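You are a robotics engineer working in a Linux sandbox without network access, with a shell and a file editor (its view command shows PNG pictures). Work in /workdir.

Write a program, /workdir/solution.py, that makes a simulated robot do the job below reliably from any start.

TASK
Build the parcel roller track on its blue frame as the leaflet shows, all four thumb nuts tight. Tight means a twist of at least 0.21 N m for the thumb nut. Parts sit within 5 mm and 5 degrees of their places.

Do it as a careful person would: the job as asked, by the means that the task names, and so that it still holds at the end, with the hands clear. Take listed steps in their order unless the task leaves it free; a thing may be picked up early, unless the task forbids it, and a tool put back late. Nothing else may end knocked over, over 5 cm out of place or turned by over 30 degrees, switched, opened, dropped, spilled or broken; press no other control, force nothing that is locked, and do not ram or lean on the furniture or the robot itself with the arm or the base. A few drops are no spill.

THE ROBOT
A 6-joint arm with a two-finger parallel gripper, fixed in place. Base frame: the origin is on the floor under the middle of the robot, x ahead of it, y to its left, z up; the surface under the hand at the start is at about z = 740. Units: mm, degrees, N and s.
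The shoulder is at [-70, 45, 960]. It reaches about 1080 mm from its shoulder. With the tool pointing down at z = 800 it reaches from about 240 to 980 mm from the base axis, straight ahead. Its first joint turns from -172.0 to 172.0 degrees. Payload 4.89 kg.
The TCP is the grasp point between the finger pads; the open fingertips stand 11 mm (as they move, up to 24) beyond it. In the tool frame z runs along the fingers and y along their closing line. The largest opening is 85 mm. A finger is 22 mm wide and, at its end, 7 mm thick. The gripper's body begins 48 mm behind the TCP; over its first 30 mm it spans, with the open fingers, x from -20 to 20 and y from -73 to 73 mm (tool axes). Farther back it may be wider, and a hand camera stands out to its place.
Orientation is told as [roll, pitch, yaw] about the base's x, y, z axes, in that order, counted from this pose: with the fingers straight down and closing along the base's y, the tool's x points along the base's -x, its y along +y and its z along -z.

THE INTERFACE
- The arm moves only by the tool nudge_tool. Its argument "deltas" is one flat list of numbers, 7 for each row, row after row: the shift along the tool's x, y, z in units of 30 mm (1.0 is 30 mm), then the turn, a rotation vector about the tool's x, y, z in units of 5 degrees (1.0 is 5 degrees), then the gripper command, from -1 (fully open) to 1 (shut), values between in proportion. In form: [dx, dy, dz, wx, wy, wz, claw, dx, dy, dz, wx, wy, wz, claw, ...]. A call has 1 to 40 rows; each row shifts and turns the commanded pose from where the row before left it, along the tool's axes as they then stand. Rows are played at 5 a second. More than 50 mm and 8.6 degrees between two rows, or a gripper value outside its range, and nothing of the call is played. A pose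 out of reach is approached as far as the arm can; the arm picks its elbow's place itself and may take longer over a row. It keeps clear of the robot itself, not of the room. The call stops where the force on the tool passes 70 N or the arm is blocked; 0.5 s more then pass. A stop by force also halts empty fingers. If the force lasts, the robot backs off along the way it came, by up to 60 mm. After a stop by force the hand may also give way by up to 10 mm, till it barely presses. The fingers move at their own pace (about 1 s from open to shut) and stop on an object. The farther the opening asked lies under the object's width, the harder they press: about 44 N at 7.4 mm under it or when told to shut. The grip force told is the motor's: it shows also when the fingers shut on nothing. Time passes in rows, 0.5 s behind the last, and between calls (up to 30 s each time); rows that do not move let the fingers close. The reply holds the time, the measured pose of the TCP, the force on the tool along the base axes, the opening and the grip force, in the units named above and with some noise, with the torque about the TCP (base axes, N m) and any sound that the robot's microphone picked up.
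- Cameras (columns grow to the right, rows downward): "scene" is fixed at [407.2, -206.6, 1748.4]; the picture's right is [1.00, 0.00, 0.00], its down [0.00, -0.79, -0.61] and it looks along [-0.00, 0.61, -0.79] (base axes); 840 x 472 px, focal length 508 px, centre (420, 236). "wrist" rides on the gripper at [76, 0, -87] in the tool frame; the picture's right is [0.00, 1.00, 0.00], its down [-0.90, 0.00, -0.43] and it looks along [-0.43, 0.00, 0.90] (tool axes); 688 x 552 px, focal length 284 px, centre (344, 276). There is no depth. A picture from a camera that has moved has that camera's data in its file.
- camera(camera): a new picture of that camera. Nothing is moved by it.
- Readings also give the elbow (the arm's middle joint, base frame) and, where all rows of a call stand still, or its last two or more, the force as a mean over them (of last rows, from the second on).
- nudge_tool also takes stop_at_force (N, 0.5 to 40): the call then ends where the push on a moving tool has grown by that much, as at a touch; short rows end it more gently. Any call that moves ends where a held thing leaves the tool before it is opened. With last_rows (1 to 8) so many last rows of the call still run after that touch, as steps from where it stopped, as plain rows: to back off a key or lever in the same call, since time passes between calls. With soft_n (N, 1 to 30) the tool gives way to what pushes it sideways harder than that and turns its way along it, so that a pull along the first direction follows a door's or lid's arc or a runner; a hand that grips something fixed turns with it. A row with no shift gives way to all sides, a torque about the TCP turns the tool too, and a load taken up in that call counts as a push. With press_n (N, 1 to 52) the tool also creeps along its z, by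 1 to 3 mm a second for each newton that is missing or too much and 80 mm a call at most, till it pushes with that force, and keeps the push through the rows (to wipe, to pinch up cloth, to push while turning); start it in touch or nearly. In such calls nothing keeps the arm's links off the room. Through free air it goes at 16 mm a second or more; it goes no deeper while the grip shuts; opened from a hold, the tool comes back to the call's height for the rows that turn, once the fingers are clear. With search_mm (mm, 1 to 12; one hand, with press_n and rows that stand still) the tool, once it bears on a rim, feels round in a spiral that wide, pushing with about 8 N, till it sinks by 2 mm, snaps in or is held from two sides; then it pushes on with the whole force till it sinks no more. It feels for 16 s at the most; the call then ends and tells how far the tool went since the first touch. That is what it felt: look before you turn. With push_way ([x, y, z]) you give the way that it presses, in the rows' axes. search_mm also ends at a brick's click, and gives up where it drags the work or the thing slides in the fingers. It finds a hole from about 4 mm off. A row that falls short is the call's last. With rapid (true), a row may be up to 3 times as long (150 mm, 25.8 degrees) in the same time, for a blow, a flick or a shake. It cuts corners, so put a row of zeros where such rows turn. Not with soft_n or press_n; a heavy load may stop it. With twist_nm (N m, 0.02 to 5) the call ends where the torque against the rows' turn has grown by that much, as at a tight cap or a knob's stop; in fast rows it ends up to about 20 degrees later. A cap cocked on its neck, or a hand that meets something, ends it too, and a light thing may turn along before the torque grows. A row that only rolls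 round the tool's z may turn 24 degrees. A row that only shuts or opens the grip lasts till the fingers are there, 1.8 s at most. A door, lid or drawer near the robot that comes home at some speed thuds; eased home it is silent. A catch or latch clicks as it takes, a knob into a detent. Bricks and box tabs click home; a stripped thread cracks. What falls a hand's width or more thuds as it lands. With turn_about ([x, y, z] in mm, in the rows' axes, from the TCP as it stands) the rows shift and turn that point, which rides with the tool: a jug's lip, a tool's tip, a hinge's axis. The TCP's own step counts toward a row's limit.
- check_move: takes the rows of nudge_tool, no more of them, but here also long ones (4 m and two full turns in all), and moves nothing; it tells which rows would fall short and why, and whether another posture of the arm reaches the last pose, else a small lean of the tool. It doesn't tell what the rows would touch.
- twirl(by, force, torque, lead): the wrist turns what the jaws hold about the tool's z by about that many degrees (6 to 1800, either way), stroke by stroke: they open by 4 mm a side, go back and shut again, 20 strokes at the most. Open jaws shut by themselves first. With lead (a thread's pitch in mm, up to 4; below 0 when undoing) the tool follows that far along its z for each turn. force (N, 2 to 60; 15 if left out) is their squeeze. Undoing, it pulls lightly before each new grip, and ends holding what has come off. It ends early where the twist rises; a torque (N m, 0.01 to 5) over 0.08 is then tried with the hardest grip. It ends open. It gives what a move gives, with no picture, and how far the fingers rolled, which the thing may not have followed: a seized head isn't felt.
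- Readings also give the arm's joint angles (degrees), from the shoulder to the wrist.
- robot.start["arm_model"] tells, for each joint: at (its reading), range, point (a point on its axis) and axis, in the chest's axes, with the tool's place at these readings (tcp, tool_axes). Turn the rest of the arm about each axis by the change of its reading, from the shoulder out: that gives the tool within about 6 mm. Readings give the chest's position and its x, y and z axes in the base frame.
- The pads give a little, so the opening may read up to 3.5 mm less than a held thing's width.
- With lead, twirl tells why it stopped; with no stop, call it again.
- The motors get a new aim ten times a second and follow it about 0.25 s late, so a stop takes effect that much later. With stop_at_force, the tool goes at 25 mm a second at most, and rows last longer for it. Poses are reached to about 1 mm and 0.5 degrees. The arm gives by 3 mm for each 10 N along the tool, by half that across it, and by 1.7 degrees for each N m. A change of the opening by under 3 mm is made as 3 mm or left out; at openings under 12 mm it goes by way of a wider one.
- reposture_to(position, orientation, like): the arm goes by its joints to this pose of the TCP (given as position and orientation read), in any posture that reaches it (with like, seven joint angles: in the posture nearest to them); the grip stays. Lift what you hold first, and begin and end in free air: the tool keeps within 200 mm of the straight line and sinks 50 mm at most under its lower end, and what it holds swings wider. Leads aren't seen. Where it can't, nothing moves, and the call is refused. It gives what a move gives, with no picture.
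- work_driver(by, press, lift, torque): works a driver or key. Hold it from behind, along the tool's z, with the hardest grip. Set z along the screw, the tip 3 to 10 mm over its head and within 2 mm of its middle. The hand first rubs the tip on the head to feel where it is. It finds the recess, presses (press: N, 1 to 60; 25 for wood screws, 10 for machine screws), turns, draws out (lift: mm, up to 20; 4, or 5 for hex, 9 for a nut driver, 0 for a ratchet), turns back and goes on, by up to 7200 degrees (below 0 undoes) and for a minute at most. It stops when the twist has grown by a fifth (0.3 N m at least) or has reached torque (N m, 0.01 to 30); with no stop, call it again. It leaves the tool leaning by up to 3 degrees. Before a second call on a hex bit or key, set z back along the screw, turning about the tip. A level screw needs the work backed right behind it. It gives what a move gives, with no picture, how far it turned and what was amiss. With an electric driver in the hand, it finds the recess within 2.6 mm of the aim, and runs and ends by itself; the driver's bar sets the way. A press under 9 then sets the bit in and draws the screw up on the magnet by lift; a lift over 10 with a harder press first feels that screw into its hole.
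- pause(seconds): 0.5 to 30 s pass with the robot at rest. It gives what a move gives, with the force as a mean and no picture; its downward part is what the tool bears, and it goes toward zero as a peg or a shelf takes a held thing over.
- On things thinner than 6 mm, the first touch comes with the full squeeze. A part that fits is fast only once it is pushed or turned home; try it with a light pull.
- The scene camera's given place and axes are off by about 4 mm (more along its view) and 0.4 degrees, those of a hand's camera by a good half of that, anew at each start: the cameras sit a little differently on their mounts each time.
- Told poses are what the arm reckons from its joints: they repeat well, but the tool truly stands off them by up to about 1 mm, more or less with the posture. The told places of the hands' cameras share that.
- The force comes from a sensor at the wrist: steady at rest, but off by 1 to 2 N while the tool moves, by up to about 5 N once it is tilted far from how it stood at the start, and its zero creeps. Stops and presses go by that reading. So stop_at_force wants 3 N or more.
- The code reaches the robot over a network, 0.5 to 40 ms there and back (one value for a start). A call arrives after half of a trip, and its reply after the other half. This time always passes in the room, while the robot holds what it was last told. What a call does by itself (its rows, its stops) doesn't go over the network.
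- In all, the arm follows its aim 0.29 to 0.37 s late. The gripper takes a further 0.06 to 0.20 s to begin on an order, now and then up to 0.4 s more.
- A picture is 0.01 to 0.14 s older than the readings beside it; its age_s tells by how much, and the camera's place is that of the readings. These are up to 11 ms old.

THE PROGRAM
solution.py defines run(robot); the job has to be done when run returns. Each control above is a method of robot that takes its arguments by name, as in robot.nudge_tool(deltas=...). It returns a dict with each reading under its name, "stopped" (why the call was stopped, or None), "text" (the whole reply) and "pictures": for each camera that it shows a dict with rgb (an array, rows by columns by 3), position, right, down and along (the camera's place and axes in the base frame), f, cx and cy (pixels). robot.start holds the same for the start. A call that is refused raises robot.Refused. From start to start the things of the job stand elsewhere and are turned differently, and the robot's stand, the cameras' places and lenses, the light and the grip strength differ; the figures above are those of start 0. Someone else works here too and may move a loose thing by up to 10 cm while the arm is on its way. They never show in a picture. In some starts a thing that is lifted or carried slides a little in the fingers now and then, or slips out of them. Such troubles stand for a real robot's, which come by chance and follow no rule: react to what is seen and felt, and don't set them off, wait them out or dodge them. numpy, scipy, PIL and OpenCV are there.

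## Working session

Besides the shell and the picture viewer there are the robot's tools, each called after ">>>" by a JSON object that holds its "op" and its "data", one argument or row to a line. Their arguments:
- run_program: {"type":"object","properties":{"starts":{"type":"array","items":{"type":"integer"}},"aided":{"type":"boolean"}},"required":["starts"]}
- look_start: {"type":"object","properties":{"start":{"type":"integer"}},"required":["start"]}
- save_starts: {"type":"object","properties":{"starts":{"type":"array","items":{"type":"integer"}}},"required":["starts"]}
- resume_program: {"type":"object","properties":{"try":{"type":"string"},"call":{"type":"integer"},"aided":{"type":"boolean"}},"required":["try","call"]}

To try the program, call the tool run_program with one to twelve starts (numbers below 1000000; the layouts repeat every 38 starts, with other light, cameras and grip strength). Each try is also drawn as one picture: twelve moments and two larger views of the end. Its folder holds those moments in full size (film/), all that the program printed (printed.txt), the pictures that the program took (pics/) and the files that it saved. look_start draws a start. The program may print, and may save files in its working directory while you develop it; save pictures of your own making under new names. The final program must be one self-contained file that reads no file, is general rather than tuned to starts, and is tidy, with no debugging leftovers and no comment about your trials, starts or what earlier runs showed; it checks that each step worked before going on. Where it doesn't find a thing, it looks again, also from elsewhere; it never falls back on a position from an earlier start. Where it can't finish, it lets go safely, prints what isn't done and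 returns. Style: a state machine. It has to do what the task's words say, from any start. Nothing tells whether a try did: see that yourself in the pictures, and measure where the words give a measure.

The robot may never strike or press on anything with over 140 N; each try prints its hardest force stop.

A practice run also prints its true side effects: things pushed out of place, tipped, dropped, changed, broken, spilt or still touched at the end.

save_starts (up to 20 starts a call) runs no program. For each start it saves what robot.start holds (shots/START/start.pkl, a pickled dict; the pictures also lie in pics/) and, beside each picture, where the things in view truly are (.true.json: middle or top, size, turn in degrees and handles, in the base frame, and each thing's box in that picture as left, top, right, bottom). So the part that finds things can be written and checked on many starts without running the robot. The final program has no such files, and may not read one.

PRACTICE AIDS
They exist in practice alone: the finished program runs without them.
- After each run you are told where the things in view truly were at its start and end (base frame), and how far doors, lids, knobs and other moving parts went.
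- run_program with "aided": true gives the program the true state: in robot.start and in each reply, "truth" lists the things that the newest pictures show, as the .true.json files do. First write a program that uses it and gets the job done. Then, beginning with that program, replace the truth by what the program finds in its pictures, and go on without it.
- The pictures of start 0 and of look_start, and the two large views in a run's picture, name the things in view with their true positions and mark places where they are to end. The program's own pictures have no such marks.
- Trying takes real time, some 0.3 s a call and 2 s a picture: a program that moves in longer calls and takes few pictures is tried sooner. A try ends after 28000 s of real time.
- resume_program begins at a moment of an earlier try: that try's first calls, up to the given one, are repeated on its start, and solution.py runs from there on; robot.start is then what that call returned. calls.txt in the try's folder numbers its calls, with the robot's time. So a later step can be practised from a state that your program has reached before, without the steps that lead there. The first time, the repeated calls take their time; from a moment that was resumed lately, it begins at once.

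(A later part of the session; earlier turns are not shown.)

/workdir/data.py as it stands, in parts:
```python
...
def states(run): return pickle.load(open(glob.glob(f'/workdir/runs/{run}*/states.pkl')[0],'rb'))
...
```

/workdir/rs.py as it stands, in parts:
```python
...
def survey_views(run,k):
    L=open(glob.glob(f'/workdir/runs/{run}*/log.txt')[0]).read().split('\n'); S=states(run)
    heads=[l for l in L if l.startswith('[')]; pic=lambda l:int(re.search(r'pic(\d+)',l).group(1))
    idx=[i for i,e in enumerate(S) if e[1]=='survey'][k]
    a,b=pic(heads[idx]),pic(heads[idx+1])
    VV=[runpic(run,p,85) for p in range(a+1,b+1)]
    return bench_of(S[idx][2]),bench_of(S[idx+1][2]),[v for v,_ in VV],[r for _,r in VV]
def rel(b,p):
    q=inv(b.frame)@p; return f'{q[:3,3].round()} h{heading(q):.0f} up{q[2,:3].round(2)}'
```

```bash
cd /workdir; cat src/e_search.py
```

```text
# ------------------------------------------------------------------------------------ search
# Pictures are laid flat on a level over the bench. A template scores each place and heading from
# mean(colour, length, width, x, y), the share of a colour in a rectangle of the shape's own axes.

CELL = 3.0
AGREEMENT = attrgetter("agreement")


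def frame_template(mean):
    sides = [mean("blue", 350, 20, 0, y) - mean("blue", 350, 15, 0, 1.5 * y) for y in (-88, 88)]
    ends = [mean("blue", 20, 170, x) - mean("blue", 15, 170, 1.25 * x) for x in (-175, 175)]
    return (2 * sum(sides) + sum(ends)) / 6


def roller_template(colour):
    def template(mean):
        caps = np.min([mean("black", 15, 21, x) - 0.5 * mean("black", 15, 69, x) for x in (-73, 73)], axis=0)
        tube = np.min([mean(colour, 39, 15, x) - 2 * mean("black", 39, 9, x) for x in (-39, 0, 39)], axis=0)
        if colour == "grey":
            shading = [mean("lit", 39, 9, x) - mean("lit", 39, 33, x) for x in (-39, 0, 39)]
            tube = tube * ramp(np.min(shading, axis=0), -0.02, 0.15)
        return np.sqrt(np.maximum(caps, 0)) * tube
    return template


def bar_template(mean):
    body = np.min([mean("yellow", 78, 15, x) for x in (-120, -40, 40, 120)], axis=0)
    ends = mean("yellow", 15, 15, -168) + mean("yellow", 15, 15, 168)
    sides = mean("yellow", 300, 9, 0, -18) + mean("yellow", 300, 9, 0, 18)
    return body - 0.3 * ends - 0.2 * sides


def nut_template(mean):
    return mean("red", 27, 27) - mean("red", 63, 63)


def stop_template(mean):
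    return np.sqrt(abs(mean("green", 99, 9) * mean("green", 9, 9))) - 0.5 * mean("green", 135, 33)


def plate_template(mean):
    return 2 * mean("green", 99, 81) - 1.5 * mean("green", 129, 111)


def block_template(mean):
    return 2 * mean("brown", 117, 57) - 2 * mean("brown", 147, 87)


def cradle_template(mean):
    rails = [mean("brown", 321, 15, 0, y) - mean("brown", 321, 15, 0, 1.3 * y) for y in (-88, 88)]
    ends = [mean("brown", 15, 190, x) - mean("brown", 15, 190, 1.16 * x) for x in (-153, 153)]
    return (sum(rails) + sum(ends)) / 4


def leaflet_template(mean):
    """The page's bright lower edge, with drawings behind it."""
    def edge(length, x):
        return ramp(mean("lit", length, 9, x, 9) - mean("lit", length, 9, x, -3), 0, 0.5)

    page = np.mean([edge(69, x) for x in range(-175, 176, 70)], axis=0) * mean("grey", 420, 21, 0, 12)
    drawings = np.min([mean("ink", 135, 99, x, 90) for x in (-135, 0, 135)], axis=0)
    return (page - 0.2 * edge(27, -228) - 0.2 * edge(27, 228)) * ramp(drawings, 0, 0.06)


@dataclass
class Search:
    """How a shape is looked for: the level and headings to try, and how it may rest."""
    template: object
    level: float
    headings: range
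    least: float
    height: float
    spread: tuple
    each_view: bool = False
    stances: tuple = ()


SEARCHES = {
    FRAME: Search(frame_template, 25, range(0, 180, 3), 0.3, 0, (20, 20, 0.5, 0.05, 0.05, 3)),
    BRAKE: Search(roller_template("orange"), 24, range(0, 180, 4), 0.15, 18, (8, 8, 5, 0, 2, 4), True),
    STEEL: Search(roller_template("grey"), 24, range(0, 180, 4), 0.15, 18, (8, 8, 5, 0, 2, 4), True),
    BAR: Search(bar_template, 12, range(0, 180, 3), 0.25, 10, (10, 10, 0.3, 0.1, 0.05, 3), True),
    NUT: Search(nut_template, 12, range(1), 0.25, 9, (8, 8, 0.3, 0.1, 0.1, 20), True),
    STOP: Search(stop_template, 70, range(0, 180, 4), 0.2, 50.5, (10, 10, 0.1, 1, 0.1, 5)),
    STOP_STAND: Search(block_template, 10, range(0, 180, 4), 0.3, 0, (10, 10, 0.1, 0, 0, 5)),
    CRADLE: Search(cradle_template, 15, range(0, 180, 3), 0.3, 0, (10, 10, 0.1, 0, 0, 3)),
    LEAFLET: Search(leaflet_template, 2, range(0, 360, 2), 0.3, 0, (18, 8, 0.1, 0, 0, 3)),
}
FALLEN = {
    **{shape: replace(SEARCHES[shape], spread=(10, 10, 10, 0, 8, 6),
                      stances=[turn(y=pitch) for pitch in (0, -14, 14)]) for shape in ROLLERS},
    BAR: replace(SEARCHES[BAR], spread=(10, 10, 10, 10, 5, 5),
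                 stances=[turn(y=pitch) @ turn(x=roll) for pitch in (0, -8, 8) for roll in (0, 90)]),
    NUT: replace(SEARCHES[NUT], spread=(8, 8, 8, 15, 15, 15),
                 stances=[turn(), turn(x=180), *(turn(z=yaw) @ turn(y=90) for yaw in range(0, 360, 45))]),
    STOP: Search(plate_template, 8, range(0, 180, 6), 0.2, 4, (10,) * 6,
                 stances=[turn(x=-90), *(turn(*tilt) @ turn(x=90) for tilt in [(0, 0), *circle(30, 4)])]),
}


def overhead(views, colour, centre, cells, level):
    """A colour as seen from above on a level, the steepest views counting most."""
    ticks = CELL * np.arange(-cells, cells + 1)
    points = np.dstack(np.broadcast_arrays(centre[0] + ticks, centre[1] + ticks[:, None], BENCH_Z + level))
    total = weights = 0
    for view in views:
        pixels, sight = view.project(points), view.pose[:3, 3] - points
        weight = sample(view.clear, pixels) * (sight[..., 2] / norm(sight, axis=2)) ** 2
        total = total + weight * sample(cv2.GaussianBlur(view.map(colour), (0, 0), 1), pixels)
        weights = weights + weight
    return np.float32(total / np.maximum(weights, 0.15))


def peaks(shape, search, views, centre, radius, lift):
    """Where the template answers within the radius, as rows of (score, x, y, lift, heading)."""
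    cells = int((radius + norm(shape.half[:2]) + 30) / CELL)
    layer = lru_cache(None)(lambda colour: overhead(views, colour, centre, cells, search.level + lift))
    size, rows = (2 * cells + 1,) * 2, []
    for angle in search.headings:
        spin = cv2.getRotationMatrix2D((cells, cells), angle, 1)
        turned = lru_cache(None)(lambda colour: cv2.warpAffine(layer(colour), spin, size))

        def mean(colour, length, width, x=0, y=0):
            window = int(length / CELL) | 1, int(width / CELL) | 1
            return np.roll(cv2.blur(turned(colour), window), (-round(y / CELL), -round(x / CELL)), (0, 1))

        score = search.template(mean)
        for i, j in np.argwhere((score > search.least) & (score == cv2.dilate(score, np.ones((9, 9))))):
            offset = apply(turn(z=angle), ((j - cells) * CELL, (i - cells) * CELL, 0))[:2]
            if norm(offset) < radius:
                rows.append((score[i, j], *(centre[:2] + offset), lift, angle))
    return rows


def guesses(shape, views, centre, radius, fallen=False):
    """Rough poses of the shape within the radius, with their scores, the likeliest first."""
    search, rows = (FALLEN if fallen else SEARCHES)[shape], []
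    for lift in (0, 22, 45, 68) if fallen else (0,):
        if search.each_view and len(views) > 1:
            for view in views:
                rows += [row for row in peaks(shape, search, [view], view.pose[:2, 3], 380, lift)
                         if norm(row[1:3] - centre[:2]) < radius]
        else:
            rows += peaks(shape, search, views, centre, radius, lift)
    kept = []
    for score, x, y, lift, angle in sorted(rows, reverse=True):
        pose = shift(x, y, BENCH_Z + search.height + lift) @ turn(z=angle)
        if not any(overlap(shape, pose, other) for _, other in kept):
            kept.append((score, pose))
    return kept


def on_bench(pose):
    return shift(*pose[:2, 3], BENCH_Z) @ turn(z=heading(pose))


def levelled(pose):
    return shift(z=pose[2, 3] - BENCH_Z) @ on_bench(pose)


def overlap(shape, pose, other):
    """Whether two poses of a shape are too alike to be two things."""
    offset = apply(inv(on_bench(other)), pose[:3, 3])
    parallel = shape is NUT or abs(wrap(heading(pose) - heading(other), 180)) < 20
    return parallel and (abs(offset[:2]) < np.maximum(shape.half[:2] * (0.3, 1), 14)).all()


def same_sight(view, guess, thing):
    """Whether a guess is only the thing itself, taken to lie on another level."""
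    sight = guess[:3, 3] - view.pose[:3, 3]
    return overlap(thing.shape, shift(*sight * (thing.place[2] - guess[2, 3]) / sight[2]) @ guess, thing.pose)


def sloped(guess, view, angle):
    """A long part's pose swung toward the camera by an angle, and moved till it looks as before."""
    eye = view.pose[:3, 3]
    rays = unit(apply(guess, [(-CAP_END, 0, 0), (CAP_END, 0, 0)]) - eye)
    axis = apply(turn(*angle * unit(np.cross(*rays))), guess[:3, 0])
    depths = np.linalg.lstsq(rays.T * (-1, 1), 2 * CAP_END * axis, rcond=None)[0]
    yaw, pitch = np.degrees([np.arctan2(axis[1], axis[0]), -np.arcsin(axis[2])])
    return shift(*eye + depths @ rays / 2) @ turn(z=yaw) @ turn(y=pitch)


def laid(shape, pose):
    """The nearest pose in which a shape rests on the bench."""
    if shape in ROLLERS:
        pose = levelled(pose)
    elif shape is NUT and abs(pose[2, 2]) < 0.7:
        pose = max((pose @ turn(z=yaw) for yaw in range(0, 360, 45)), key=lambda option: option[2, 0])
    up = pose[2, :3]
    off = np.cross(np.sign(up) * (abs(up) == abs(up).max()), up)
    pose = pose @ turn(*unit(off) * np.degrees(np.arcsin(norm(off))))
    return shift(z=BENCH_Z - apply(pose, shape.hull.corners)[:, 2].min()) @ pose


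def rests(shape, pose):
    error = gap(pose, laid(shape, pose))
    return norm(error[:3]) < 1.5 and norm(error[3:]) < 2


def lies_flat(part):
    return part.shape is STOP and abs(part.pose[2, 1]) > 0.7


def sliding(shape, pose, play):
    """The spread of a part that can only slide and swivel on what it lies on."""
    upright = pose[2, :3] ** 2
    return np.r_[play * (1 - upright) + 0.05, (20 if shape is NUT else play / 2) * upright + 0.02]


def best_views(shape, pose, views):
    """The few views that show a shape in this pose most fully and from nearest."""
    def worth(view):
        shown = sample(view.clear, view.project(apply(pose, shape.solids[0].wire))).mean()
        return shown / norm(view.pose[:3, 3] - pose[:3, 3]) ** 2

    return sorted(views, key=worth)[-4:]


def confirm(thing, views, others, spread):
    """Fits a thing that should be just where it is thought to be."""
    return fit(thing.shape, thing.pose, best_views(thing.shape, thing.pose, views), spread, (4, 2, 2), others)


def settle(shape, guess, views, others, spread, persist=True):
    """Fits a shape from a rough guess; if it persists, it tries again beside a middling fit."""
    def attempt(start):
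        rough = fit(shape, start, views, spread, (10, 6, 4), others)
        return fit(shape, rough.pose, views, spread, (3, 2), others)

    views = best_views(shape, guess, views)
    others = [thing for thing in others if norm(thing.place - guess[:3, 3]) < 450]
    best = max(attempt(guess), fit(shape, guess, views, spread, (4, 3, 2), others), key=AGREEMENT)
    for axis, sign in itertools.product((1, 5, 0), (1, -1)):
        if persist and 0.3 < best.agreement < 0.75:
            best = max(best, attempt(best.pose @ step(sign * spread[axis] * np.eye(6)[axis])), key=AGREEMENT)
    return best


def convincing(shape, result):
    return result.agreement > (0.65 if shape is BAR else 0.55) and result.marks > (30 if shape is NUT else 60)


def occupied(shape, pose, things):
    """Whether one of the parts among the things takes up that room."""
    core = apply(pose, np.outer((-0.6, 0, 0.6), shape.half * (1, 0, 0)))
    return any(thing.distance(core) < 0 for thing in things if thing.shape in PARTS)


def accept(shape, results, others):
    """The things that the convincing fits stand for, the best first."""
    found = []
    for result in sorted(results, key=lambda result: -result.agreement - 0.06 * rests(shape, result.pose)):
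        pose = result.pose
        if convincing(shape, result) and not occupied(shape, pose, found + others):
            if rests(shape, pose):
                pose = laid(shape, pose)
            elif norm(gap(levelled(pose), pose)) < 1.8:
                pose = levelled(pose)
            found.append(Thing(shape, pose))
    return found


def find(shape, views, centre, radius, others, most):
    """The things of a shape that stand as usual within the radius, besides the others."""
    results = []
    for _, guess in guesses(shape, views, centre, radius)[:most + 4 + sum(t.shape is shape for t in others)]:
        if not any(thing.shape is shape and overlap(shape, guess, thing.pose) for thing in others):
            stand = [Thing(STOP_STAND, on_bench(guess))] if shape is STOP else []
            results.append(settle(shape, guess, views, others + stand, SEARCHES[shape].spread))
    return accept(shape, results, others)[:most]


def find_fallen(shape, views, others, most):
    """The things of a shape that lie anyhow, besides the others: spotted in one view, fitted to all."""
    search, spotted, results = FALLEN[shape], [], []
    for view in views:
        new = [guess for _, guess in guesses(shape, [view], view.pose[:3, 3], 330, fallen=True)
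               if not any(thing.shape is shape and same_sight(view, guess, thing) for thing in others)]
        starts = [guess @ stance for guess in new[:most + 1] for stance in search.stances]
        if shape in ROLLERS:
            starts += [sloped(guess, view, angle) for guess in new[:most + 3] for angle in (-26, -13, 13, 26)]
        spotted += [settle(shape, start, [view], others, search.spread, persist=False) for start in starts]
    for thing in accept(shape, spotted, others)[:most + 3]:
        for start in thing.pose, *(levelled(thing.pose) @ stance for stance in search.stances):
            results.append(settle(shape, start, views, others, search.spread, persist=False))
            flat = laid(shape, results[-1].pose)
            if abs(flat[2, 3] - results[-1].pose[2, 3]) < 8:
                results.append(settle(shape, flat, views, others, sliding(shape, flat, 8), persist=False))
    return [replace(thing, fallen=True) for thing in accept(shape, results, others)[:most]]
```

```bash
cd /workdir; cat src/h_bench.py; cat t44.py; cat rs.py
```

```text
# ------------------------------------------------------------------------------------ the bench


class Bench:
    """What is known of the work place: the frame, the props, and the loose and the fitted parts."""

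    def __init__(self, frame):
        self.frame = frame
        self.fixed = [Thing(shape, frame) for shape in (FRAME, BOLTS, WALLS)]
        self.seats = [Thing(shape, frame @ seat) for shape, seat in SEATS]
        self.stopovers = [Thing(STOP, frame @ pose) for pose in STOPOVERS]
        self.props, self.loose, self.fitted = [], [], []
        self.fallen, self.failed_holds = set(), []

    def things(self, *besides):
        every = self.fixed + self.props + self.loose + self.fitted
        return [thing for thing in every if thing not in besides]

    def lacking(self, shape):
        return PARTS.get(shape, 1) - sum(thing.shape is shape for thing in self.things())

    def open_seats(self):
        return [seat for seat in self.seats if seat not in self.fitted]

    def in_seat(self, seat, views):
        """The pose of the part that the views show in a seat, or None. A nut may stand higher."""
        others = self.things(seat)
        if seat.shape is NUT:
            result = settle(NUT, seat.pose @ shift(z=4), views, others, (0.7, 0.7, 6, 0.1, 0.1, 20))
        else:
            play = (1.5, 1, 2, 1.5, 1, 1) if seat.shape is STOP else (1.5, 0.5, 0.5, 0, 0.2, 0.2)
            result = confirm(seat, views, others, play)
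        there = (result.share if seat.shape is BAR else result.agreement) > 0.55 and result.marks > 20
        return result.pose if there and abs(gap(seat.pose, result.pose)[:2]).max() < 4 else None

    def review(self, views):
        """Forgets the loose parts that aren't where they were, and notes what sits in the next seats.

        The slotted block is light, so it is measured anew as well.
        """
        for part in list(self.loose):
            result = confirm(part, views, self.things(part), sliding(part.shape, part.pose, 1.5))
            if convincing(part.shape, result):
                part.pose = result.pose
            else:
                self.loose.remove(part)
        for block in (prop for prop in self.props if prop.shape is STOP_STAND):
            for found in find(STOP_STAND, views, block.place, 100, self.things(block), 1):
                block.pose = found.pose
        seats = self.open_seats()
        for seat in seats:
            if seat.shape is seats[0].shape and not occupied(seat.shape, seat.pose, self.loose):
                if (pose := self.in_seat(seat, views)) is not None and seat.shape is NUT:
                    self.loose.append(Thing(NUT, pose))
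                elif pose is not None:
                    self.fitted.append(seat)

    def stud_under(self, part):
        """The open seat on whose stud a nut stands, or None."""
        if part.shape is NUT and part.pose[2, 2] > 0.99:
            for seat in self.open_seats():
                if seat.shape is NUT and (abs(gap(seat.pose, part.pose)[:3]) < (3, 3, 12)).all():
                    return seat
        return None

    def discover(self, shapes, views):
        """Adds the things of these shapes that the views show and that aren't known yet."""
        for shape in shapes:
            if shape in self.fallen and self.lacking(shape) > 0:
                self.loose += find_fallen(shape, views, self.things(), self.lacking(shape))
            if (lacking := self.lacking(shape)) > 0:
                middle, radius = ((0, 230, 0), 220) if shape is LEAFLET else ((0, 100, 0), 680)
                found = find(shape, views, apply(self.frame, middle), radius, self.things(), lacking)
                (self.loose if shape in PARTS else self.props).extend(found)
                if shape is STOP and found:
                    self.props = [prop for prop in self.props if prop.shape is not STOP_STAND]
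                    self.props.append(Thing(STOP_STAND, on_bench(found[0].pose)))

    def follow(self, part, view):
        """Measures a loose part anew, and looks round if it was moved. Returns whether it was seen."""
        others = self.things(part)
        play = sliding(part.shape, part.pose, 8)
        result = settle(part.shape, part.pose, [view], others, play)
        if part.fallen and result.agreement < 0.8:
            tipped = settle(part.shape, part.pose, [view], others, FALLEN[part.shape].spread)
            if tipped.agreement > result.agreement + 0.1:
                result = tipped
        if part.fallen and (part.shape is NUT or lies_flat(part)):
            flipped = settle(part.shape, part.pose @ turn(x=180), [view], others, play)
            if flipped.agreement > result.agreement + 0.04:
                result = flipped
        sure = result.marks > 25 and (result.agreement > 0.7 or result.share > 0.95)
        found = [] if sure or part.fallen else find(part.shape, [view], part.place, 150, others, 1)
        if sure or found or convincing(part.shape, result):
            part.pose = found[0].pose if found else result.pose
            return True
        return False

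    def refresh(self, view, *besides):
        """Follows the loose parts that a picture should show but doesn't."""
        for part in self.loose:
            if part not in besides and norm(part.place[:2] - view.pose[:2, 3]) < 280:
                play = sliding(part.shape, part.pose, 2)
                result = fit(part.shape, part.pose, [view], play, (4, 2), self.things(part))
                if result.marks > 30 and result.agreement < 0.3:
                    self.follow(part, view)

    def inside_frame(self, part):
        points = apply(inv(self.frame) @ part.pose, part.shape.solids[0].wire)
        return (abs(points[:, :2]) < (183, 96)).all(1).any()

    def built_before(self, shape):
        """The parts that may stand on the frame when one of this shape is fetched."""
        last = max(index for index, seat in enumerate(self.seats) if seat.shape is shape)
        return self.seats[:last]

    def grasp_for(self, part, seat, now, begun=None):
        """The best grasp that brings a part to a seat (or anywhere, without one), with its cost.

        A grasp already begun is favoured, and those like one that failed are shunned.
        """
        def surcharge(grasp):
            if seat and not (grasp.fit_for_seat and self.seatings(seat, inv(grasp.tool))):
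                return np.inf
            offsets = [inv(failed) @ grasp.on(part) for failed in self.failed_holds]
            failures = sum(norm(offset[:3, 3]) < 20 and abs(offset.diagonal()).min() > 0.99
                           for offset in offsets)
            return 6 * failures + 5 * (begun is not None and grasp is not begun)

        same = self.loose if part in self.stopovers else [part]
        return choose_grasp(part, self.things(*same), now, surcharge)

    def seatings(self, seat, in_hand):
        things, across = self.fixed + self.props + self.fitted, width(seat.shape, in_hand)
        obstacles = cloud(things, seat.place)
        return [tool for tool in seatings(seat.shape, in_hand, seat.pose)
                if finger_room(tool, across, obstacles) > 0 and headroom(tool, hand_wire(across), things) > 5]

    def useful_stopovers(self, seat, now):
        """The stopovers from which the end stop can be brought to its seat."""
        return [stopover for stopover in self.stopovers
                if seat.shape is STOP and self.grasp_for(stopover, seat, now)[0]]

    def dragging(self, part):
        """How the fingertips, pressed on a fallen part, draw it into the open, or None if they can't.

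        Returns the tool's first and last pose. A roller rolls, and so goes only half as far.
        """
        shape, others, flat = part.shape, self.things(part), lies_flat(part)
        pose, opening = laid(shape, part.pose) if flat else part.pose, DRAG_OPENINGS[shape]
        skin, obstacles = Thing(shape, pose).skin, cloud(others, part.place)
        top = skin[norm(skin[:, :2] - pose[:2, 3], axis=1) < 12, 2].max() + fingertip(opening)
        tools = [hand(*pose[:2, 3], top, heading(pose) + yaw) for yaw in ((0, 180) if flat else (90, 270))]
        tools = [tool for tool in tools if grasp_room(tool, opening, others, obstacles) > 0]
        if not tools:
            return None
        first = min(tools, key=lambda tool: abs(Posture(tool).roll))
        in_hand = inv(first) @ pose

        def clearance(tool):
            points = apply(tool @ in_hand, shape.solids[0].wire)
            return min(thing.distance(points) for thing in others)

        def passable(last):
            way = path(first, last, 15, 15)
            return len(way) > 1 and all(clearance(tool) > least for tool in way)

        least = min(clearance(first), 3) - 1
        if flat:
            return first, self.parking(part, in_hand, first, 5, passable)[0]
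        rolls, ends = shape in ROLLERS, [(np.inf, None)]
        for move in circle(20, 2, heading(first)) if rolls else circle(20, 8, heading(self.frame)):
            if passable(last := shift(*move) @ first):
                moved = Thing(shape, shift(*move / (2 if rolls else 1)) @ pose)
                ends.append((choose_grasp(moved, others, first)[1], (first, last)))
        return min(ends, key=lambda end: end[0])[1]

    def parking(self, part, in_hand, now, margin=18, passable=lambda tool: True):
        """The nearest free place for a held part, from where it can be taken well later on.

        Returns the tool's pose for letting go and the part's pose at rest.
        """
        shape, others, across = part.shape, self.things(part), width(part.shape, in_hand)
        later = others + [seat for seat in self.built_before(shape) if seat not in others]
        keep_off = [thing for thing in later if thing.shape not in (BOLTS, WALLS)]
        tool, rest, _ = setting_down(shape, in_hand)
        lowest = apply(tool, np.vstack([apply(in_hand, shape.hull.corners), hand_wire(across)]))[:, 2].min()
        tool = shift(*-(tool @ in_hand)[:2, 3], -lowest) @ tool
        rest = shift(z=-apply(rest, shape.hull.corners)[:, 2].min()) @ rest
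        least, easiest = ranked_grasps(Thing(shape, shift(z=BENCH_Z) @ rest))[0]
        stopovers = self.useful_stopovers(self.seats[-1], now) if across == WIDE_OPEN else []

        def surcharge(grasp):
            leads_on = not stopovers or any(self.seatings(seat, inv(grasp.tool)) for seat in stopovers)
            return 0 if leads_on and grasp.fit_for_seat >= easiest.fit_for_seat else np.inf

        here, opening = apply(inv(self.frame), part.place)[:2], min(across + 10, WIDE_OPEN)
        bearing = heading(inv(self.frame) @ now @ turn(z=90))
        spots = itertools.product(range(-460, 500, 20), range(-180, 320, 20), (bearing, 0, 90, 180, 270))
        for x, y, yaw in sorted(spots, key=lambda spot: norm(spot[:2] - here) + abs(wrap(spot[2] - bearing))):
            spot = shift(x, y) @ turn(z=yaw - heading(tool @ turn(z=90)))
            outline = apply(spot @ rest, shape.hull.corners)
            if outline[:, 1].min() < BENCH_FRONT + 30 or abs(outline[:, 0]).max() > BENCH_X - 40:
                continue
            spot = on_bench(self.frame) @ spot
            parked = Thing(shape, spot @ rest)
            points = apply(parked.pose, shape.hull.wire)
            clearances = (thing.shape.hull.distance(apply(inv(thing.pose), points)) for thing in keep_off)
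            if (all(clearance.min() > margin for clearance in clearances) and passable(spot @ tool)
                    and grasp_room(spot @ tool, opening, others, cloud(others, parked.place)) > 3
                    and choose_grasp(parked, later, now, surcharge)[1] < least + 4):
                return spot @ tool, parked.pose
        raise Mishap(f"there is no free place for the {shape.name}")
from rs import *
S=states('044_start203'); k=sum(e[1]=='survey' for e in S)-1
b0,b,V,R=survey_views('044_start203',k); o=b.things(); sp=FALLEN[STEEL].spread
for i in (6,16):
    v=V[i]; G=[(s,g) for s,g in guesses(STEEL,[v],v.pose[:3,3],330,fallen=True) if not any(t.shape is STEEL and same_sight(v,g,t) for t in o)]
    for j in ((7,20) if i==6 else (1,3)):
        print(i,j,[(rel(b,sloped(G[j][1],v,a))[:32],f'{settle(STEEL,sloped(G[j][1],v,a),[v],o,sp,persist=False).agreement:.2f}') for a in (-26,-13,13,26)])
t=time.time(); print([rel(b,x.pose) for x in find_fallen(STEEL,V,o,1)],time.time()-t)
# replay helpers: the views of the k-th survey of a run
from t22 import *
import time
def survey_views(run,k):
    L=open(glob.glob(f'/workdir/runs/{run}*/log.txt')[0]).read().split('\n'); S=states(run)
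    heads=[l for l in L if l.startswith('[')]; pic=lambda l:int(re.search(r'pic(\d+)',l).group(1))
    idx=[i for i,e in enumerate(S) if e[1]=='survey'][k]
    a,b=pic(heads[idx]),pic(heads[idx+1])
    VV=[runpic(run,p,85) for p in range(a+1,b+1)]
    return bench_of(S[idx][2]),bench_of(S[idx+1][2]),[v for v,_ in VV],[r for _,r in VV]
def rel(b,p):
    q=inv(b.frame)@p; return f'{q[:3,3].round()} h{heading(q):.0f} up{q[2,:3].round(2)}'
```

```bash
cd /workdir; cat src/i_job.py
```

```text
# ------------------------------------------------------------------------------------ the job
# Views are hand poses in the frame's axes: x, y, z, yaw, pitch.

FRAME_VIEWS = [(0, 30, 210, 90, 0), (130, 0, 170, 0, 0), (0, -60, 150, 90, -20), (-130, 0, 170, 180, 0),
               (0, -10, 190, 90, 20)]
BENCH_VIEWS = [(-350, -110, 230, 90, 8), (-350, 60, 230, 90, 0), (-300, 190, 200, 110, -20),
               (0, 120, 220, 90, -15), (370, 150, 230, 90, -5), (370, -80, 230, 90, 5)]
CLOSER_VIEWS = [(380, -40, 170, 150, 0), (330, 200, 180, 60, -15), (120, -110, 170, 30, 0),
                (-120, -110, 170, 150, 0), (-380, -60, 170, 30, 0), (-330, 150, 170, 60, -20),
                (0, 0, 170, 0, 0)]
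HOVER = {BRAKE: 22, STEEL: 22, BAR: 41, NUT: 21, STOP: 34}
RETRY_SHIFTS = [(0, 0, 0), (0, 0, 0), (0, 0.8, 0.2), (0, -0.8, -0.2), (1, 0, -0.3), (-1, 0, 0.3)]
NUT_TORQUE, NUT_PITCH = 0.3, 1.25
MOST_STEPS, MOST_MISHAPS, MOST_DRAGS = 300, 16, 6


class Job:
    """Each state is a method that does one step, checks it and returns the next state."""

    def __init__(self, robot):
        self.robot, self.arm = robot, Arm(robot)
        self.bench = None
        self.views, self.swivels = [], itertools.cycle((0, 40, -40))
        self.part = self.seat = self.grasp = self.hold = self.in_hand = None
        self.in_doubt, self.drags = False, 0

    def run(self):
        state, mishaps = self.find_frame, 0
        for _ in range(MOST_STEPS):
            try:
                state = state()
            except (Mishap, self.robot.Refused) as mishap:
                print(f"{state.__name__}: {mishap}")
                state, mishaps = self.recover, mishaps + 1
            if state == self.finish or mishaps == MOST_MISHAPS:
                break
        with suppress(Mishap, self.robot.Refused):
            self.finish()

    # ---- helpers

    def riders(self):
        """Points on the hand and on what it holds, in the tool's axes."""
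        points = hand_wire(round(self.arm.opening))
        if self.in_hand is not None:
            points = np.vstack([points, apply(self.in_hand, self.part.shape.hull.wire)])
        return points

    def travel(self, goal):
        waypoints = route(self.arm.aim, goal, self.riders(), self.bench.things(), self.bench.frame)
        if waypoints is None:
            raise Mishap("there is no free way past the leaflet")
        self.arm.move(*waypoints, pace=45 if self.in_hand is None else 30)

    def tour(self, stations):
        """Takes a picture at each station, or as near to it as the arm safely gets."""
        views = []
        self.arm.set_claw(WIDE_OPEN)
        for station in stations:
            tool = self.bench.frame @ hand(*station)
            for _ in range(30):
                if Posture(tool).sound and headroom(tool, hand_wire(85), self.bench.things()) > 15:
                    with suppress(OutOfReach):
                        self.travel(tool)
                    views.append(self.arm.look())
                    break
                tool = eased(tool)
        return views

    def back_off(self, rest=0):
        """Draws the empty hand out along its fingers, and lifts it till it clears the low things."""
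        aim = self.arm.aim
        rise = raised(aim, self.riders())[2, 3] - aim[2, 3]
        if rise > 1:
            drawn = aim @ shift(z=max(rise / aim[2, 2], -DRAW_BACK))
            try:
                self.arm.move(drawn, raised(drawn, self.riders()), rest=rest)
            except OutOfReach:
                self.arm.move(eased(eased(eased(raised(self.arm.aim, self.riders())))), pace=15)

    def holding(self):
        return self.in_hand is not None and abs(self.arm.opening - width(self.part.shape, self.in_hand)) < 4

    def draggable(self):
        return self.part.fallen and self.drags < MOST_DRAGS and self.bench.dragging(self.part)

    def let_go(self, margin):
        self.arm.grip(width(self.part.shape, self.in_hand) + margin)
        self.in_hand = None

    def measure_in_hand(self):
        """Looks how the part sits in the fingers. Returns the picture, or None if it doesn't tell."""
        view, shape = self.arm.look(), self.part.shape
        if not self.holding():
            raise Mishap(f"the {shape.name} is not in the fingers")
        spread = {NUT: (4, 0.5, 3, 0.1, 1, 0.1), BAR: (6, 0.5, 2, 0.1, 4, 0.5),
                  STOP: (5, 0.5, 5, 0.3, 4, 0.5)}.get(shape, (6, 0.5, 2, 0, 4, 0.5))
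        if abs(self.in_hand[1, 2]) > 0.7:
            spread = np.take(spread, (0, 2, 1, 3, 5, 4))
        result = fit(shape, view.tool @ self.in_hand, [view], np.minimum(spread, 0.3), (2, 2))
        slid = settle(shape, view.tool @ self.in_hand, [view], [], spread)
        if slid.agreement > result.agreement + 0.1:
            result = slid
        if result.agreement < 0.55:
            return None
        self.in_hand = inv(view.tool) @ result.pose
        self.part.pose = result.pose
        return view

    def seating(self):
        """The tool pose that seats the held part, from a new picture of it and of the frame."""
        bench, shape, view = self.bench, self.part.shape, self.measure_in_hand()
        if view is None:
            raise Mishap(f"the {shape.name} isn't seen well in the fingers")
        if shape is NUT and (norm(self.in_hand[:2, 3]) > 1.8 or self.in_hand[2, 2] > -0.998):
            raise Mishap("the thumb nut sits askew in the fingers")
        others = [thing for thing in bench.things() if thing.shape not in (FRAME, WALLS)]
        frame = fit(FRAME, bench.frame, [view], (0.3, 0.3, 0.01, 0.01, 0.01, 0.05), (3, 2), others).pose
        options = seatings(shape, self.in_hand, frame @ inv(bench.frame) @ self.seat.pose)
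        tool = min(options, key=lambda option: norm(gap(self.arm.pose, option)[3:]), default=None)
        if tool is None or norm(gap(self.arm.pose, tool)[3:]) > 30:
            raise Mishap(f"the arm can't seat the {shape.name} as it is held")
        return tool

    # ---- states

    def find_frame(self):
        scene = self.robot.start["pictures"]["scene"]
        found = guesses(FRAME, [View(scene, bench_white(scene))], self.arm.pose[:3, 3], 800)
        bearing = np.degrees(np.arctan2(*self.arm.pose[1::-1, 3]))
        for swing in 0, 0, 15, -30:
            if found and not swing:
                bearing = np.degrees(np.arctan2(*found[0][1][1::-1, 3]))
            lookout = turn(z=bearing + swing) @ hand(560, 0, BENCH_Z + 320, 0)
            self.arm.move(shift(z=lookout[2, 3] - self.arm.aim[2, 3]) @ self.arm.aim, lookout)
            scene = self.robot.camera(camera="scene")["pictures"]["scene"]
            views = [View(scene, bench_white(scene)), self.arm.look(balance=True)]
            found = guesses(FRAME, views, lookout[:3, 3], 800)
            if found and found[0][0] > 0.65:
                frame = found[0][1]
                self.bench = Bench(frame if frame[:2, 1] @ frame[:2, 3] > 0 else frame @ turn(z=180))
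                return self.calibrate
        raise Mishap("the blue frame isn't in sight")

    def calibrate(self):
        """Fits the frame and the camera's seat on its mount to pictures from several sides."""
        self.arm.move(self.bench.frame @ hand(0, 0, 290, 90))
        self.arm.look(balance=True)
        self.views = self.tour(FRAME_VIEWS)
        play = (3, 3, 3, 0.3, 0.3, 0.3)
        rough = fit(FRAME, self.bench.frame, self.views, SEARCHES[FRAME].spread, (20, 14, 9, 6), (), play)
        fine = fit(FRAME, on_bench(rough.pose), self.views, (20, 20, 1, 0.1, 0.1, 3), (4, 3, 2, 2),
                   [Thing(BOLTS, rough.pose)], play)
        if fine.agreement < 0.5:
            self.bench = None
            raise Mishap("the frame doesn't match its model")
        self.arm.mount = self.arm.mount @ rough.mount @ fine.mount
        self.bench = Bench(fine.pose)
        self.bench.discover([LEAFLET], self.views)
        return self.survey

    def survey(self):
        """Maps the loose parts, from more sides if one is lacking."""
        bench, views = self.bench, self.views or self.tour(FRAME_VIEWS)
        self.views, self.in_doubt = [], False
        swivel = next(self.swivels)
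        closer = [(x, y, z, yaw + swivel, pitch) for x, y, z, yaw, pitch in CLOSER_VIEWS]
        for stations in BENCH_VIEWS, closer:
            views += self.tour(stations)
            bench.review(views)
            bench.discover([LEAFLET, CRADLE, *reversed(PARTS)], views)
            lacking = {shape for shape in PARTS if bench.lacking(shape) > 0}
            if not lacking:
                break
        bench.fallen |= lacking
        return self.choose

    def choose(self):
        """Picks the next part: first those that are in the way, then by the leaflet."""
        bench, now = self.bench, self.arm.pose
        if not bench.open_seats():
            return self.finish
        self.grasp = None
        for self.part in bench.loose:
            if seat := bench.stud_under(self.part):
                self.seat = seat
                return self.approach
        self.seat = bench.open_seats()[0]
        shape = self.seat.shape

        def walled_in_later(part):
            later = bench.fixed + bench.built_before(part.shape)
            return rests(part.shape, part.pose) and choose_grasp(part, later, now)[0] is None

        wanted = [part for part in bench.loose if part.shape is shape]
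        inside = [part for part in bench.loose if bench.inside_frame(part)]
        blockers = [part for part in bench.loose
                    if part in inside or (part.fallen if part in wanted else walled_in_later(part))]
        urgent = [part for part in blockers if part in wanted and inside in ([], [part])]
        neighbours = [part for part in bench.loose if any(part.distance(other.skin) < 20 for other in wanted)]
        stopovers = bench.useful_stopovers(self.seat, now)
        if any(map(lies_flat, wanted)) and not stopovers:
            return self.finish
        clearing = [([part for part in blockers if part not in wanted], None), (urgent, self.seat),
                    *((blockers, stopover) for stopover in stopovers), (blockers, None)]
        fetching = [(wanted, self.seat), (wanted, None), (neighbours, None)]
        for errands, wedged in (clearing, inside), (fetching, wanted):
            for parts, seat in errands:
                costs = [bench.grasp_for(part, seat, now)[1] for part in parts]
                if min(costs, default=np.inf) < np.inf:
                    self.part, self.seat = parts[int(np.argmin(costs))], seat
                    return self.approach
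            for self.part in wedged:
                if self.draggable():
                    return self.drag
        raise Mishap(f"no {shape.name} can be taken")

    def drag(self):
        """Draws a part that lies where it can't be gripped to a place where it can."""
        arm, shape = self.arm, self.part.shape
        self.drags += 1
        first, last = self.bench.dragging(self.part)
        arm.set_claw(DRAG_OPENINGS[shape])
        self.travel(shift(z=45) @ first)
        if not arm.feel(shift(z=-4) @ first, 5):
            raise Mishap(f"the fingertips don't find the {shape.name}")
        arm.play(path(first, last, 6 if shape is STOP else 2, 4), press_n=10 if shape is STOP else 6)
        arm.aim = arm.pose
        self.back_off()
        return self.survey

    def approach(self):
        """Comes to the part in two steps, measuring it and its neighbours at each."""
        arm, bench, part = self.arm, self.bench, self.part
        stage = 0
        for _ in range(8):
            self.grasp, _ = bench.grasp_for(part, self.seat, arm.pose, self.grasp)
            if self.grasp is None:
                self.back_off()
                return self.choose
            self.hold = self.grasp.on(part)
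            far, near = lookouts(self.hold)
            error = gap(near if stage == 2 else far, arm.pose)
            if max(norm(error[:2]), norm(error[3:])) > (22 if stage < 2 else 12 if part.fallen else 6):
                self.back_off()
                stage = 0
            if stage == 2:
                return self.take
            if stage == 0:
                self.travel(far)
            else:
                arm.set_claw(self.grasp.opening)
                arm.move(far, near, pace=25, rest=3)
            view = arm.look()
            if not bench.follow(part, view):
                raise Mishap(f"the {part.shape.name} isn't where it was")
            bench.refresh(view, part)
            stage += 1
        raise Mishap(f"the {part.shape.name} can't be approached")

    def take(self):
        arm, part, tool = self.arm, self.part, self.hold
        arm.set_claw(self.grasp.opening)
        arm.move(tool @ shift(z=gap(tool, arm.aim)[2]), rest=1)
        touched = arm.feel(tool, 8)
        short = gap(arm.pose, tool)[2] if touched else 0
        if short > self.grasp.slack:
            if self.draggable():
                self.bench.failed_holds.append(tool)
                self.back_off()
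                return self.drag
            raise Mishap(f"the fingers met something beside the {part.shape.name}")
        arm.move(tool @ shift(z=-max(0, short - 1)))
        part.pose = part.pose @ self.grasp.spin
        self.in_hand = inv(arm.pose) @ part.pose
        self.in_hand[1, 3] = 0
        arm.grip(0)
        if not self.holding():
            raise Mishap(f"the fingers closed to {arm.opening:.0f} mm on the {part.shape.name}")
        return self.start_thread if self.bench.stud_under(part) else self.lift

    def lift(self):
        start = self.arm.aim
        if self.arm.feel(shift(z=35) @ start, 20):
            self.arm.move(start)
            self.let_go(10)
            raise Mishap(f"the {self.part.shape.name} doesn't come free")
        self.hold = None
        self.arm.move(self.arm.aim)
        if self.in_hand[2, 2] < -0.8:
            self.measure_in_hand()
        return self.carry if self.seat else self.park

    def park(self):
        """Sets the held part down out of the way, and upright if it had fallen over."""
        arm = self.arm
        tool, rest = self.bench.parking(self.part, self.in_hand, arm.pose)
        self.travel(raised(tool, self.riders()))
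        arm.move(shift(z=25) @ tool, pace=25, rest=0)
        arm.feel(shift(z=-1.5) @ tool, 4, pace=4)
        self.part.pose = rest
        self.part.fallen = lies_flat(self.part)
        tilted = tool[2, 2] > -0.77
        self.in_doubt |= tilted
        self.let_go(5 if tilted else 10)
        if tilted:
            arm.move(shift(*-15 * unit(tool[:2, 2]), 1) @ arm.aim, pace=4, rest=0)
        self.back_off()
        return self.survey if self.in_doubt else self.choose

    def carry(self):
        options = self.bench.seatings(self.seat, self.in_hand)
        if not options:
            raise Mishap(f"the arm can't seat the {self.part.shape.name} as it is held")
        now, best = Posture(self.arm.pose).roll, -45 if self.part.shape is NUT else 0
        rolls = np.array([Posture(option).roll for option in options])
        tool = options[np.argmin(abs(rolls - now) / 2 + abs(rolls - best))]
        self.travel(raised(tool, self.riders()))
        return self.set_in

    def set_in(self):
        """Lowers the part into its seat by feel; where it catches, tries again a little aside."""
        arm, shape = self.arm, self.part.shape
        for x, y, yaw in RETRY_SHIFTS:
            arm.move(shift(z=HOVER[shape]) @ self.seating(), pace=25)
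            tool = self.seating() @ self.in_hand @ shift(x, y) @ turn(z=yaw) @ inv(self.in_hand)
            arm.move(shift(z=HOVER[shape] - 5) @ tool, pace=2, rest=0)
            arm.feel(shift(z=-1.5) @ tool, 6, pace=3)
            short = arm.pose[2, 3] - tool[2, 3]
            if short < {NUT: 11.5, BAR: 2.5, STOP: 3.5}.get(shape, 4.5):
                if shape is NUT:
                    return self.start_thread
                self.let_go(6)
                return self.check
            arm.move(shift(z=HOVER[shape] + 12) @ tool, pace=12)
        raise Mishap(f"the {shape.name} doesn't go in")

    def start_thread(self):
        """Turns the nut onto its thread without letting go, and tries it with a light pull."""
        arm = self.arm
        axis = arm.aim @ self.in_hand
        arm.play([axis @ turn(z=-8 * row) @ inv(self.in_hand) for row in range(16)], press_n=5, twist_nm=0.1)
        arm.aim = on_thread = arm.pose
        arm.feel(shift(z=8) @ on_thread, 10, pace=2)
        if arm.pose[2, 3] > on_thread[2, 3] + 3:
            raise Mishap("the thumb nut hasn't caught its thread")
        arm.move(on_thread)
        self.in_hand = None
        return self.tighten

    def tighten(self):
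        for _ in range(5):
            if stopped := self.arm.twirl(by=1440, force=20, torque=NUT_TORQUE, lead=NUT_PITCH):
                break
        if "torque asked" not in str(stopped):
            raise Mishap(f"the thumb nut isn't tight: {stopped}")
        return self.check

    def check(self):
        """Looks whether the part that was let go sits in its seat."""
        bench, part = self.bench, self.part
        self.back_off(rest=2)
        bench.loose.remove(part)
        pose = bench.in_seat(self.seat, [self.arm.look()])
        if pose is None or pose[2, 3] > self.seat.place[2] + 4:
            bench.fallen.add(part.shape)
            raise Mishap(f"the {part.shape.name} isn't seen in its seat")
        if self.seat in bench.stopovers:
            bench.loose.append(Thing(STOP, pose, fallen=True))
        else:
            bench.fitted.append(self.seat)
        return self.choose

    def recover(self):
        """Frees the hand after a mishap, and takes stock anew."""
        self.in_doubt = True
        if self.hold is not None:
            self.bench.failed_holds.append(self.hold)
            self.hold = None
        if self.holding() and self.seat:
            self.seat = None
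            return self.lift
        self.free_hand()
        return self.survey if self.bench else self.find_frame

    def free_hand(self):
        if self.holding():
            self.arm.feel(shift(z=BENCH_Z - apply(self.arm.aim, self.riders())[:, 2].min()) @ self.arm.aim, 5)
        if self.in_hand is not None:
            self.bench.fallen.add(self.part.shape)
            self.let_go(10)
        self.back_off()

    def finish(self):
        """Takes the hand clear of the work and tells what is left undone."""
        seats = self.bench.open_seats() if self.bench else None
        if seats is None:
            print("Nothing is built: the blue frame wasn't found.")
        elif seats:
            print("Not fitted:", ", ".join(seat.shape.name for seat in seats))
        else:
            print("The track is built and its four thumb nuts are tight.")
        self.free_hand()
        if self.bench:
            self.tour(FRAME_VIEWS[:1])


def run(robot):
    Job(robot).run()
```

```bash
cd /workdir; sed -n 344,392p runs/046_start244/log.txt | cut -c1-200; cat > t46.py <<'X'
from rs import *
run='046_start244'
S=states(run); n=sum(e[1]=='survey' for e in S)
for k in range(n-4,n):
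    b0,b,V,R=survey_views(run,k)
    print(k,len(V),[(t.shape.name,rel(b,t.pose)) for t in b.loose],[(t.shape.name,rel(b,t.pose)) for t in b.props])
b0,b,V,R=survey_views(run,n-4)
import inspect
print(inspect.getsource(sheet)); print(inspect.getsource(overlay))
X
python3 t46.py
```

```text
[1295s #412 pic127 cpu81] approach end stop [380.  60.  50.]
      follow end stop True [-0.14 -0.22 -0.    0.   -0.   -0.08] agree 0.99/137
      follow end stop True [ 0.07 -0.06 -0.01 -0.    0.    0.09] agree 0.96/133
[1301s #416 pic129 cpu81] take end stop [380.  60.  50.]
      #418 nudge_tool {'stop_at_force': 8} rows=10 z=827.7 F=[0.5, 0.9, 0.7] T=[-0.12, 0.09, 0.02] w=30.0 
      feel touch=False left=0.5 before [-0.12  0.32  0.1   0.08  0.09  0.04] after [-0.04  0.22 -0.54  0.11  0.01  0.05]
[1307s #420 pic129 cpu81] lift end stop [380.  60.  50.]
      #421 nudge_tool {'stop_at_force': 20} rows=8 z=862.4 F=[-0.1, 0.1, -0.5] T=[-0.01, 0.0, -0.01] w=8.1 
      feel touch=False left=0.1 before [-0.06  0.25 -0.35  0.08  0.09  0.04] after [-0.87  0.38 -0.15  0.08  0.09  0.04]
      pic130 in hand True [ 1.92 -0.22 -2.37 -0.38  1.45 -0.08] agree 1.00/91 w=8.1 F=[-0.1, 0.3, -0.5]
[1311s #423 pic130 cpu81] carry end stop [380.  63.  83.]
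      #424 nudge_tool {} rows=13 z=925.0 F=[0.7, -0.2, -0.1] T=[0.05, 0.11, 0.0] w=0.0 heard: thud | stopped in row 10: the held thing left the tool; the commanded pose is now the measured one
carry: the arm stopped on its way: stopped in row 10: the held thing left the tool; the commanded pose is now the measured one
[1313s #424 pic130 cpu81] recover end stop [380.  63.  83.]
[1315s #425 pic130 cpu81] survey end stop [380.  63.  83.]
      review end stop [ 0.  0. -0. -0.  0.  0.] agree 0.00 0.00/253
[1385s #461 pic148 cpu118] choose end stop [380.  63.  83.]
choose: no end stop can be taken
[1385s #461 pic148 cpu118] recover end stop [380.  63.  83.]
[1385s #461 pic148 cpu118] survey end stop [380.  63.  83.]
[1478s #497 pic166 cpu155] choose end stop [380.  63.  83.]
choose: no end stop can be taken
[1478s #497 pic166 cpu155] recover end stop [380.  63.  83.]
[1478s #497 pic166 cpu155] survey end stop [380.  63.  83.]
[1569s #533 pic184 cpu189] choose end stop [380.  63.  83.]
choose: no end stop can be taken
[1569s #533 pic184 cpu189] recover end stop [380.  63.  83.]
[1569s #533 pic184 cpu189] survey end stop [380.  63.  83.]
[1622s #555 pic195 cpu204] choose end stop [380.  63.  83.]
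[1622s #555 pic195 cpu205] approach end stop [257. 102.  51.]
      follow end stop True [-0.02 -1.47  0.17 -8.02 -0.63  0.65] agree 0.70/93
      follow end stop True [ 2.58  0.38 -0.01  0.    0.   -0.48] agree 0.80/133
[1642s #559 pic197 cpu205] take end stop [258. 105.  51.]
      #561 nudge_tool {'stop_at_force': 8} rows=10 z=826.4 F=[-0.2, 0.5, 0.7] T=[-0.06, -0.03, 0.02] w=30.5 
      feel touch=False left=-0.5 before [ 0.09 -0.33  0.23 -0.07 -0.21 -0.04] after [-0.57 -0.85  0.47 -0.09 -0.26 -0.05]
[1648s #563 pic197 cpu205] lift end stop [258. 105.  51.]
      #564 nudge_tool {'stop_at_force': 20} rows=8 z=861.8 F=[0.5, 0.2, -0.6] T=[-0.02, 0.08, 0.01] w=8.1 
      feel touch=False left=-0.0 before [-0.46 -0.66  0.32 -0.07 -0.21 -0.04] after [-0.37 -0.45  0.02 -0.07 -0.21 -0.04]
      pic198 in hand True [-0.95  0.25 -9.53  0.45  1.22  0.28] agree 0.95/102 w=8.1 F=[0.6, 0.2, -0.7]
[1652s #566 pic198 cpu205] carry end stop [258. 104.  76.]
[1655s #567 pic198 cpu205] set_in end stop [258. 104.  76.]
      pic199 in hand True [ 0.13 -0.09 -0.02 -0.05  0.02 -0.09] agree 0.85/102 w=8.1 F=[-0.2, 0.3, -0.3]
      pic200 in hand True [-0.37 -0.08 -0.06  0.04  0.1  -0.06] agree 0.84/102 w=8.1 F=[0.2, 0.8, 0.0]
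      #572 nudge_tool {'stop_at_force': 6} rows=11 z=839.5 F=[0.5, 0.3, 1.8] T=[-0.03, 0.08, 0.0] w=8.1 
      feel touch=False left=0.8 before [-0.36 -0.51 -0.24 -0.17  0.11  0.12] after [ 0.03 -0.52 -0.75 -0.17  0.11  0.12]
[1662s #573 pic200 cpu206] check end stop [175.   0.  88.]
      in_seat end stop [-1.4   0.02  1.41  0.03 -0.11  0.14] agree 0.92 0.92/131
[1664s #575 pic201 cpu206] choose end stop [175.   0.  88.]
[1664s #575 pic201 cpu206] finish end stop [175.   0.  88.]
3 18 [] [('leaflet', '[ 53. 198.   1.] h3 up[-0.  0.  1.]'), ('cradle', '[-333.   10.    1.] h92 up[0. 0. 1.]'), ('slotted block', '[380.  61.   0.] h95 up[0. 0. 1.]')]
4 18 [] [('leaflet', '[ 53. 198.   1.] h3 up[-0.  0.  1.]'), ('cradle', '[-333.   10.    1.] h92 up[0. 0. 1.]'), ('slotted block', '[380.  61.   0.] h95 up[0. 0. 1.]')]
5 18 [] [('leaflet', '[ 53. 198.   1.] h3 up[-0.  0.  1.]'), ('cradle', '[-333.   10.    1.] h92 up[0. 0. 1.]'), ('slotted block', '[380.  61.   0.] h95 up[0. 0. 1.]')]
6 11 [('end stop', '[257. 102.  51.] h93 up[-0.01  0.14  0.99]')] [('leaflet', '[ 53. 198.   1.] h3 up[-0.  0.  1.]'), ('cradle', '[-333.   10.    1.] h92 up[0. 0. 1.]'), ('slotted block', '[257. 102.   0.] h93 up[0. 0. 1.]')]
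def sheet(name,ims,n,scale=1):
    ims=[cv2.resize(i,None,fx=scale,fy=scale,interpolation=cv2.INTER_AREA if scale<1 else cv2.INTER_CUBIC) for i in ims]
    while len(ims)%n: ims.append(ims[0]*0)
    save(name,np.vstack([np.hstack(ims[k:k+n]) for k in range(0,len(ims),n)]))

def overlay(v,rgb,sh,pose,reach=2,zoom=3,margin=25,hidden=()):
    rows=sol.match(v,sh,pose,reach,hidden); px=v.project(sol.apply(pose,rows[:,:3]))
    if not len(px): return np.zeros((10,10,3),np.uint8)
    x0,y0=np.maximum(px.min(0)-margin,0).astype(int); x1,y1=(px.max(0)+margin).astype(int)
    im=cv2.resize(rgb[y0:y1,x0:x1],None,fx=zoom,fy=zoom,interpolation=cv2.INTER_CUBIC)
    for p,r in zip(px,rows):
        a=(p-(x0,y0)+.5)*zoom-.5; ok=r[7] and abs((p-r[5:7])@r[3:5])<1
        cv2.circle(im,tuple(np.int32(a*8)),9,(0,255,0) if ok else (255,0,0) if not r[7] else (255,255,0),-1,cv2.LINE_AA,3)
    return im
```

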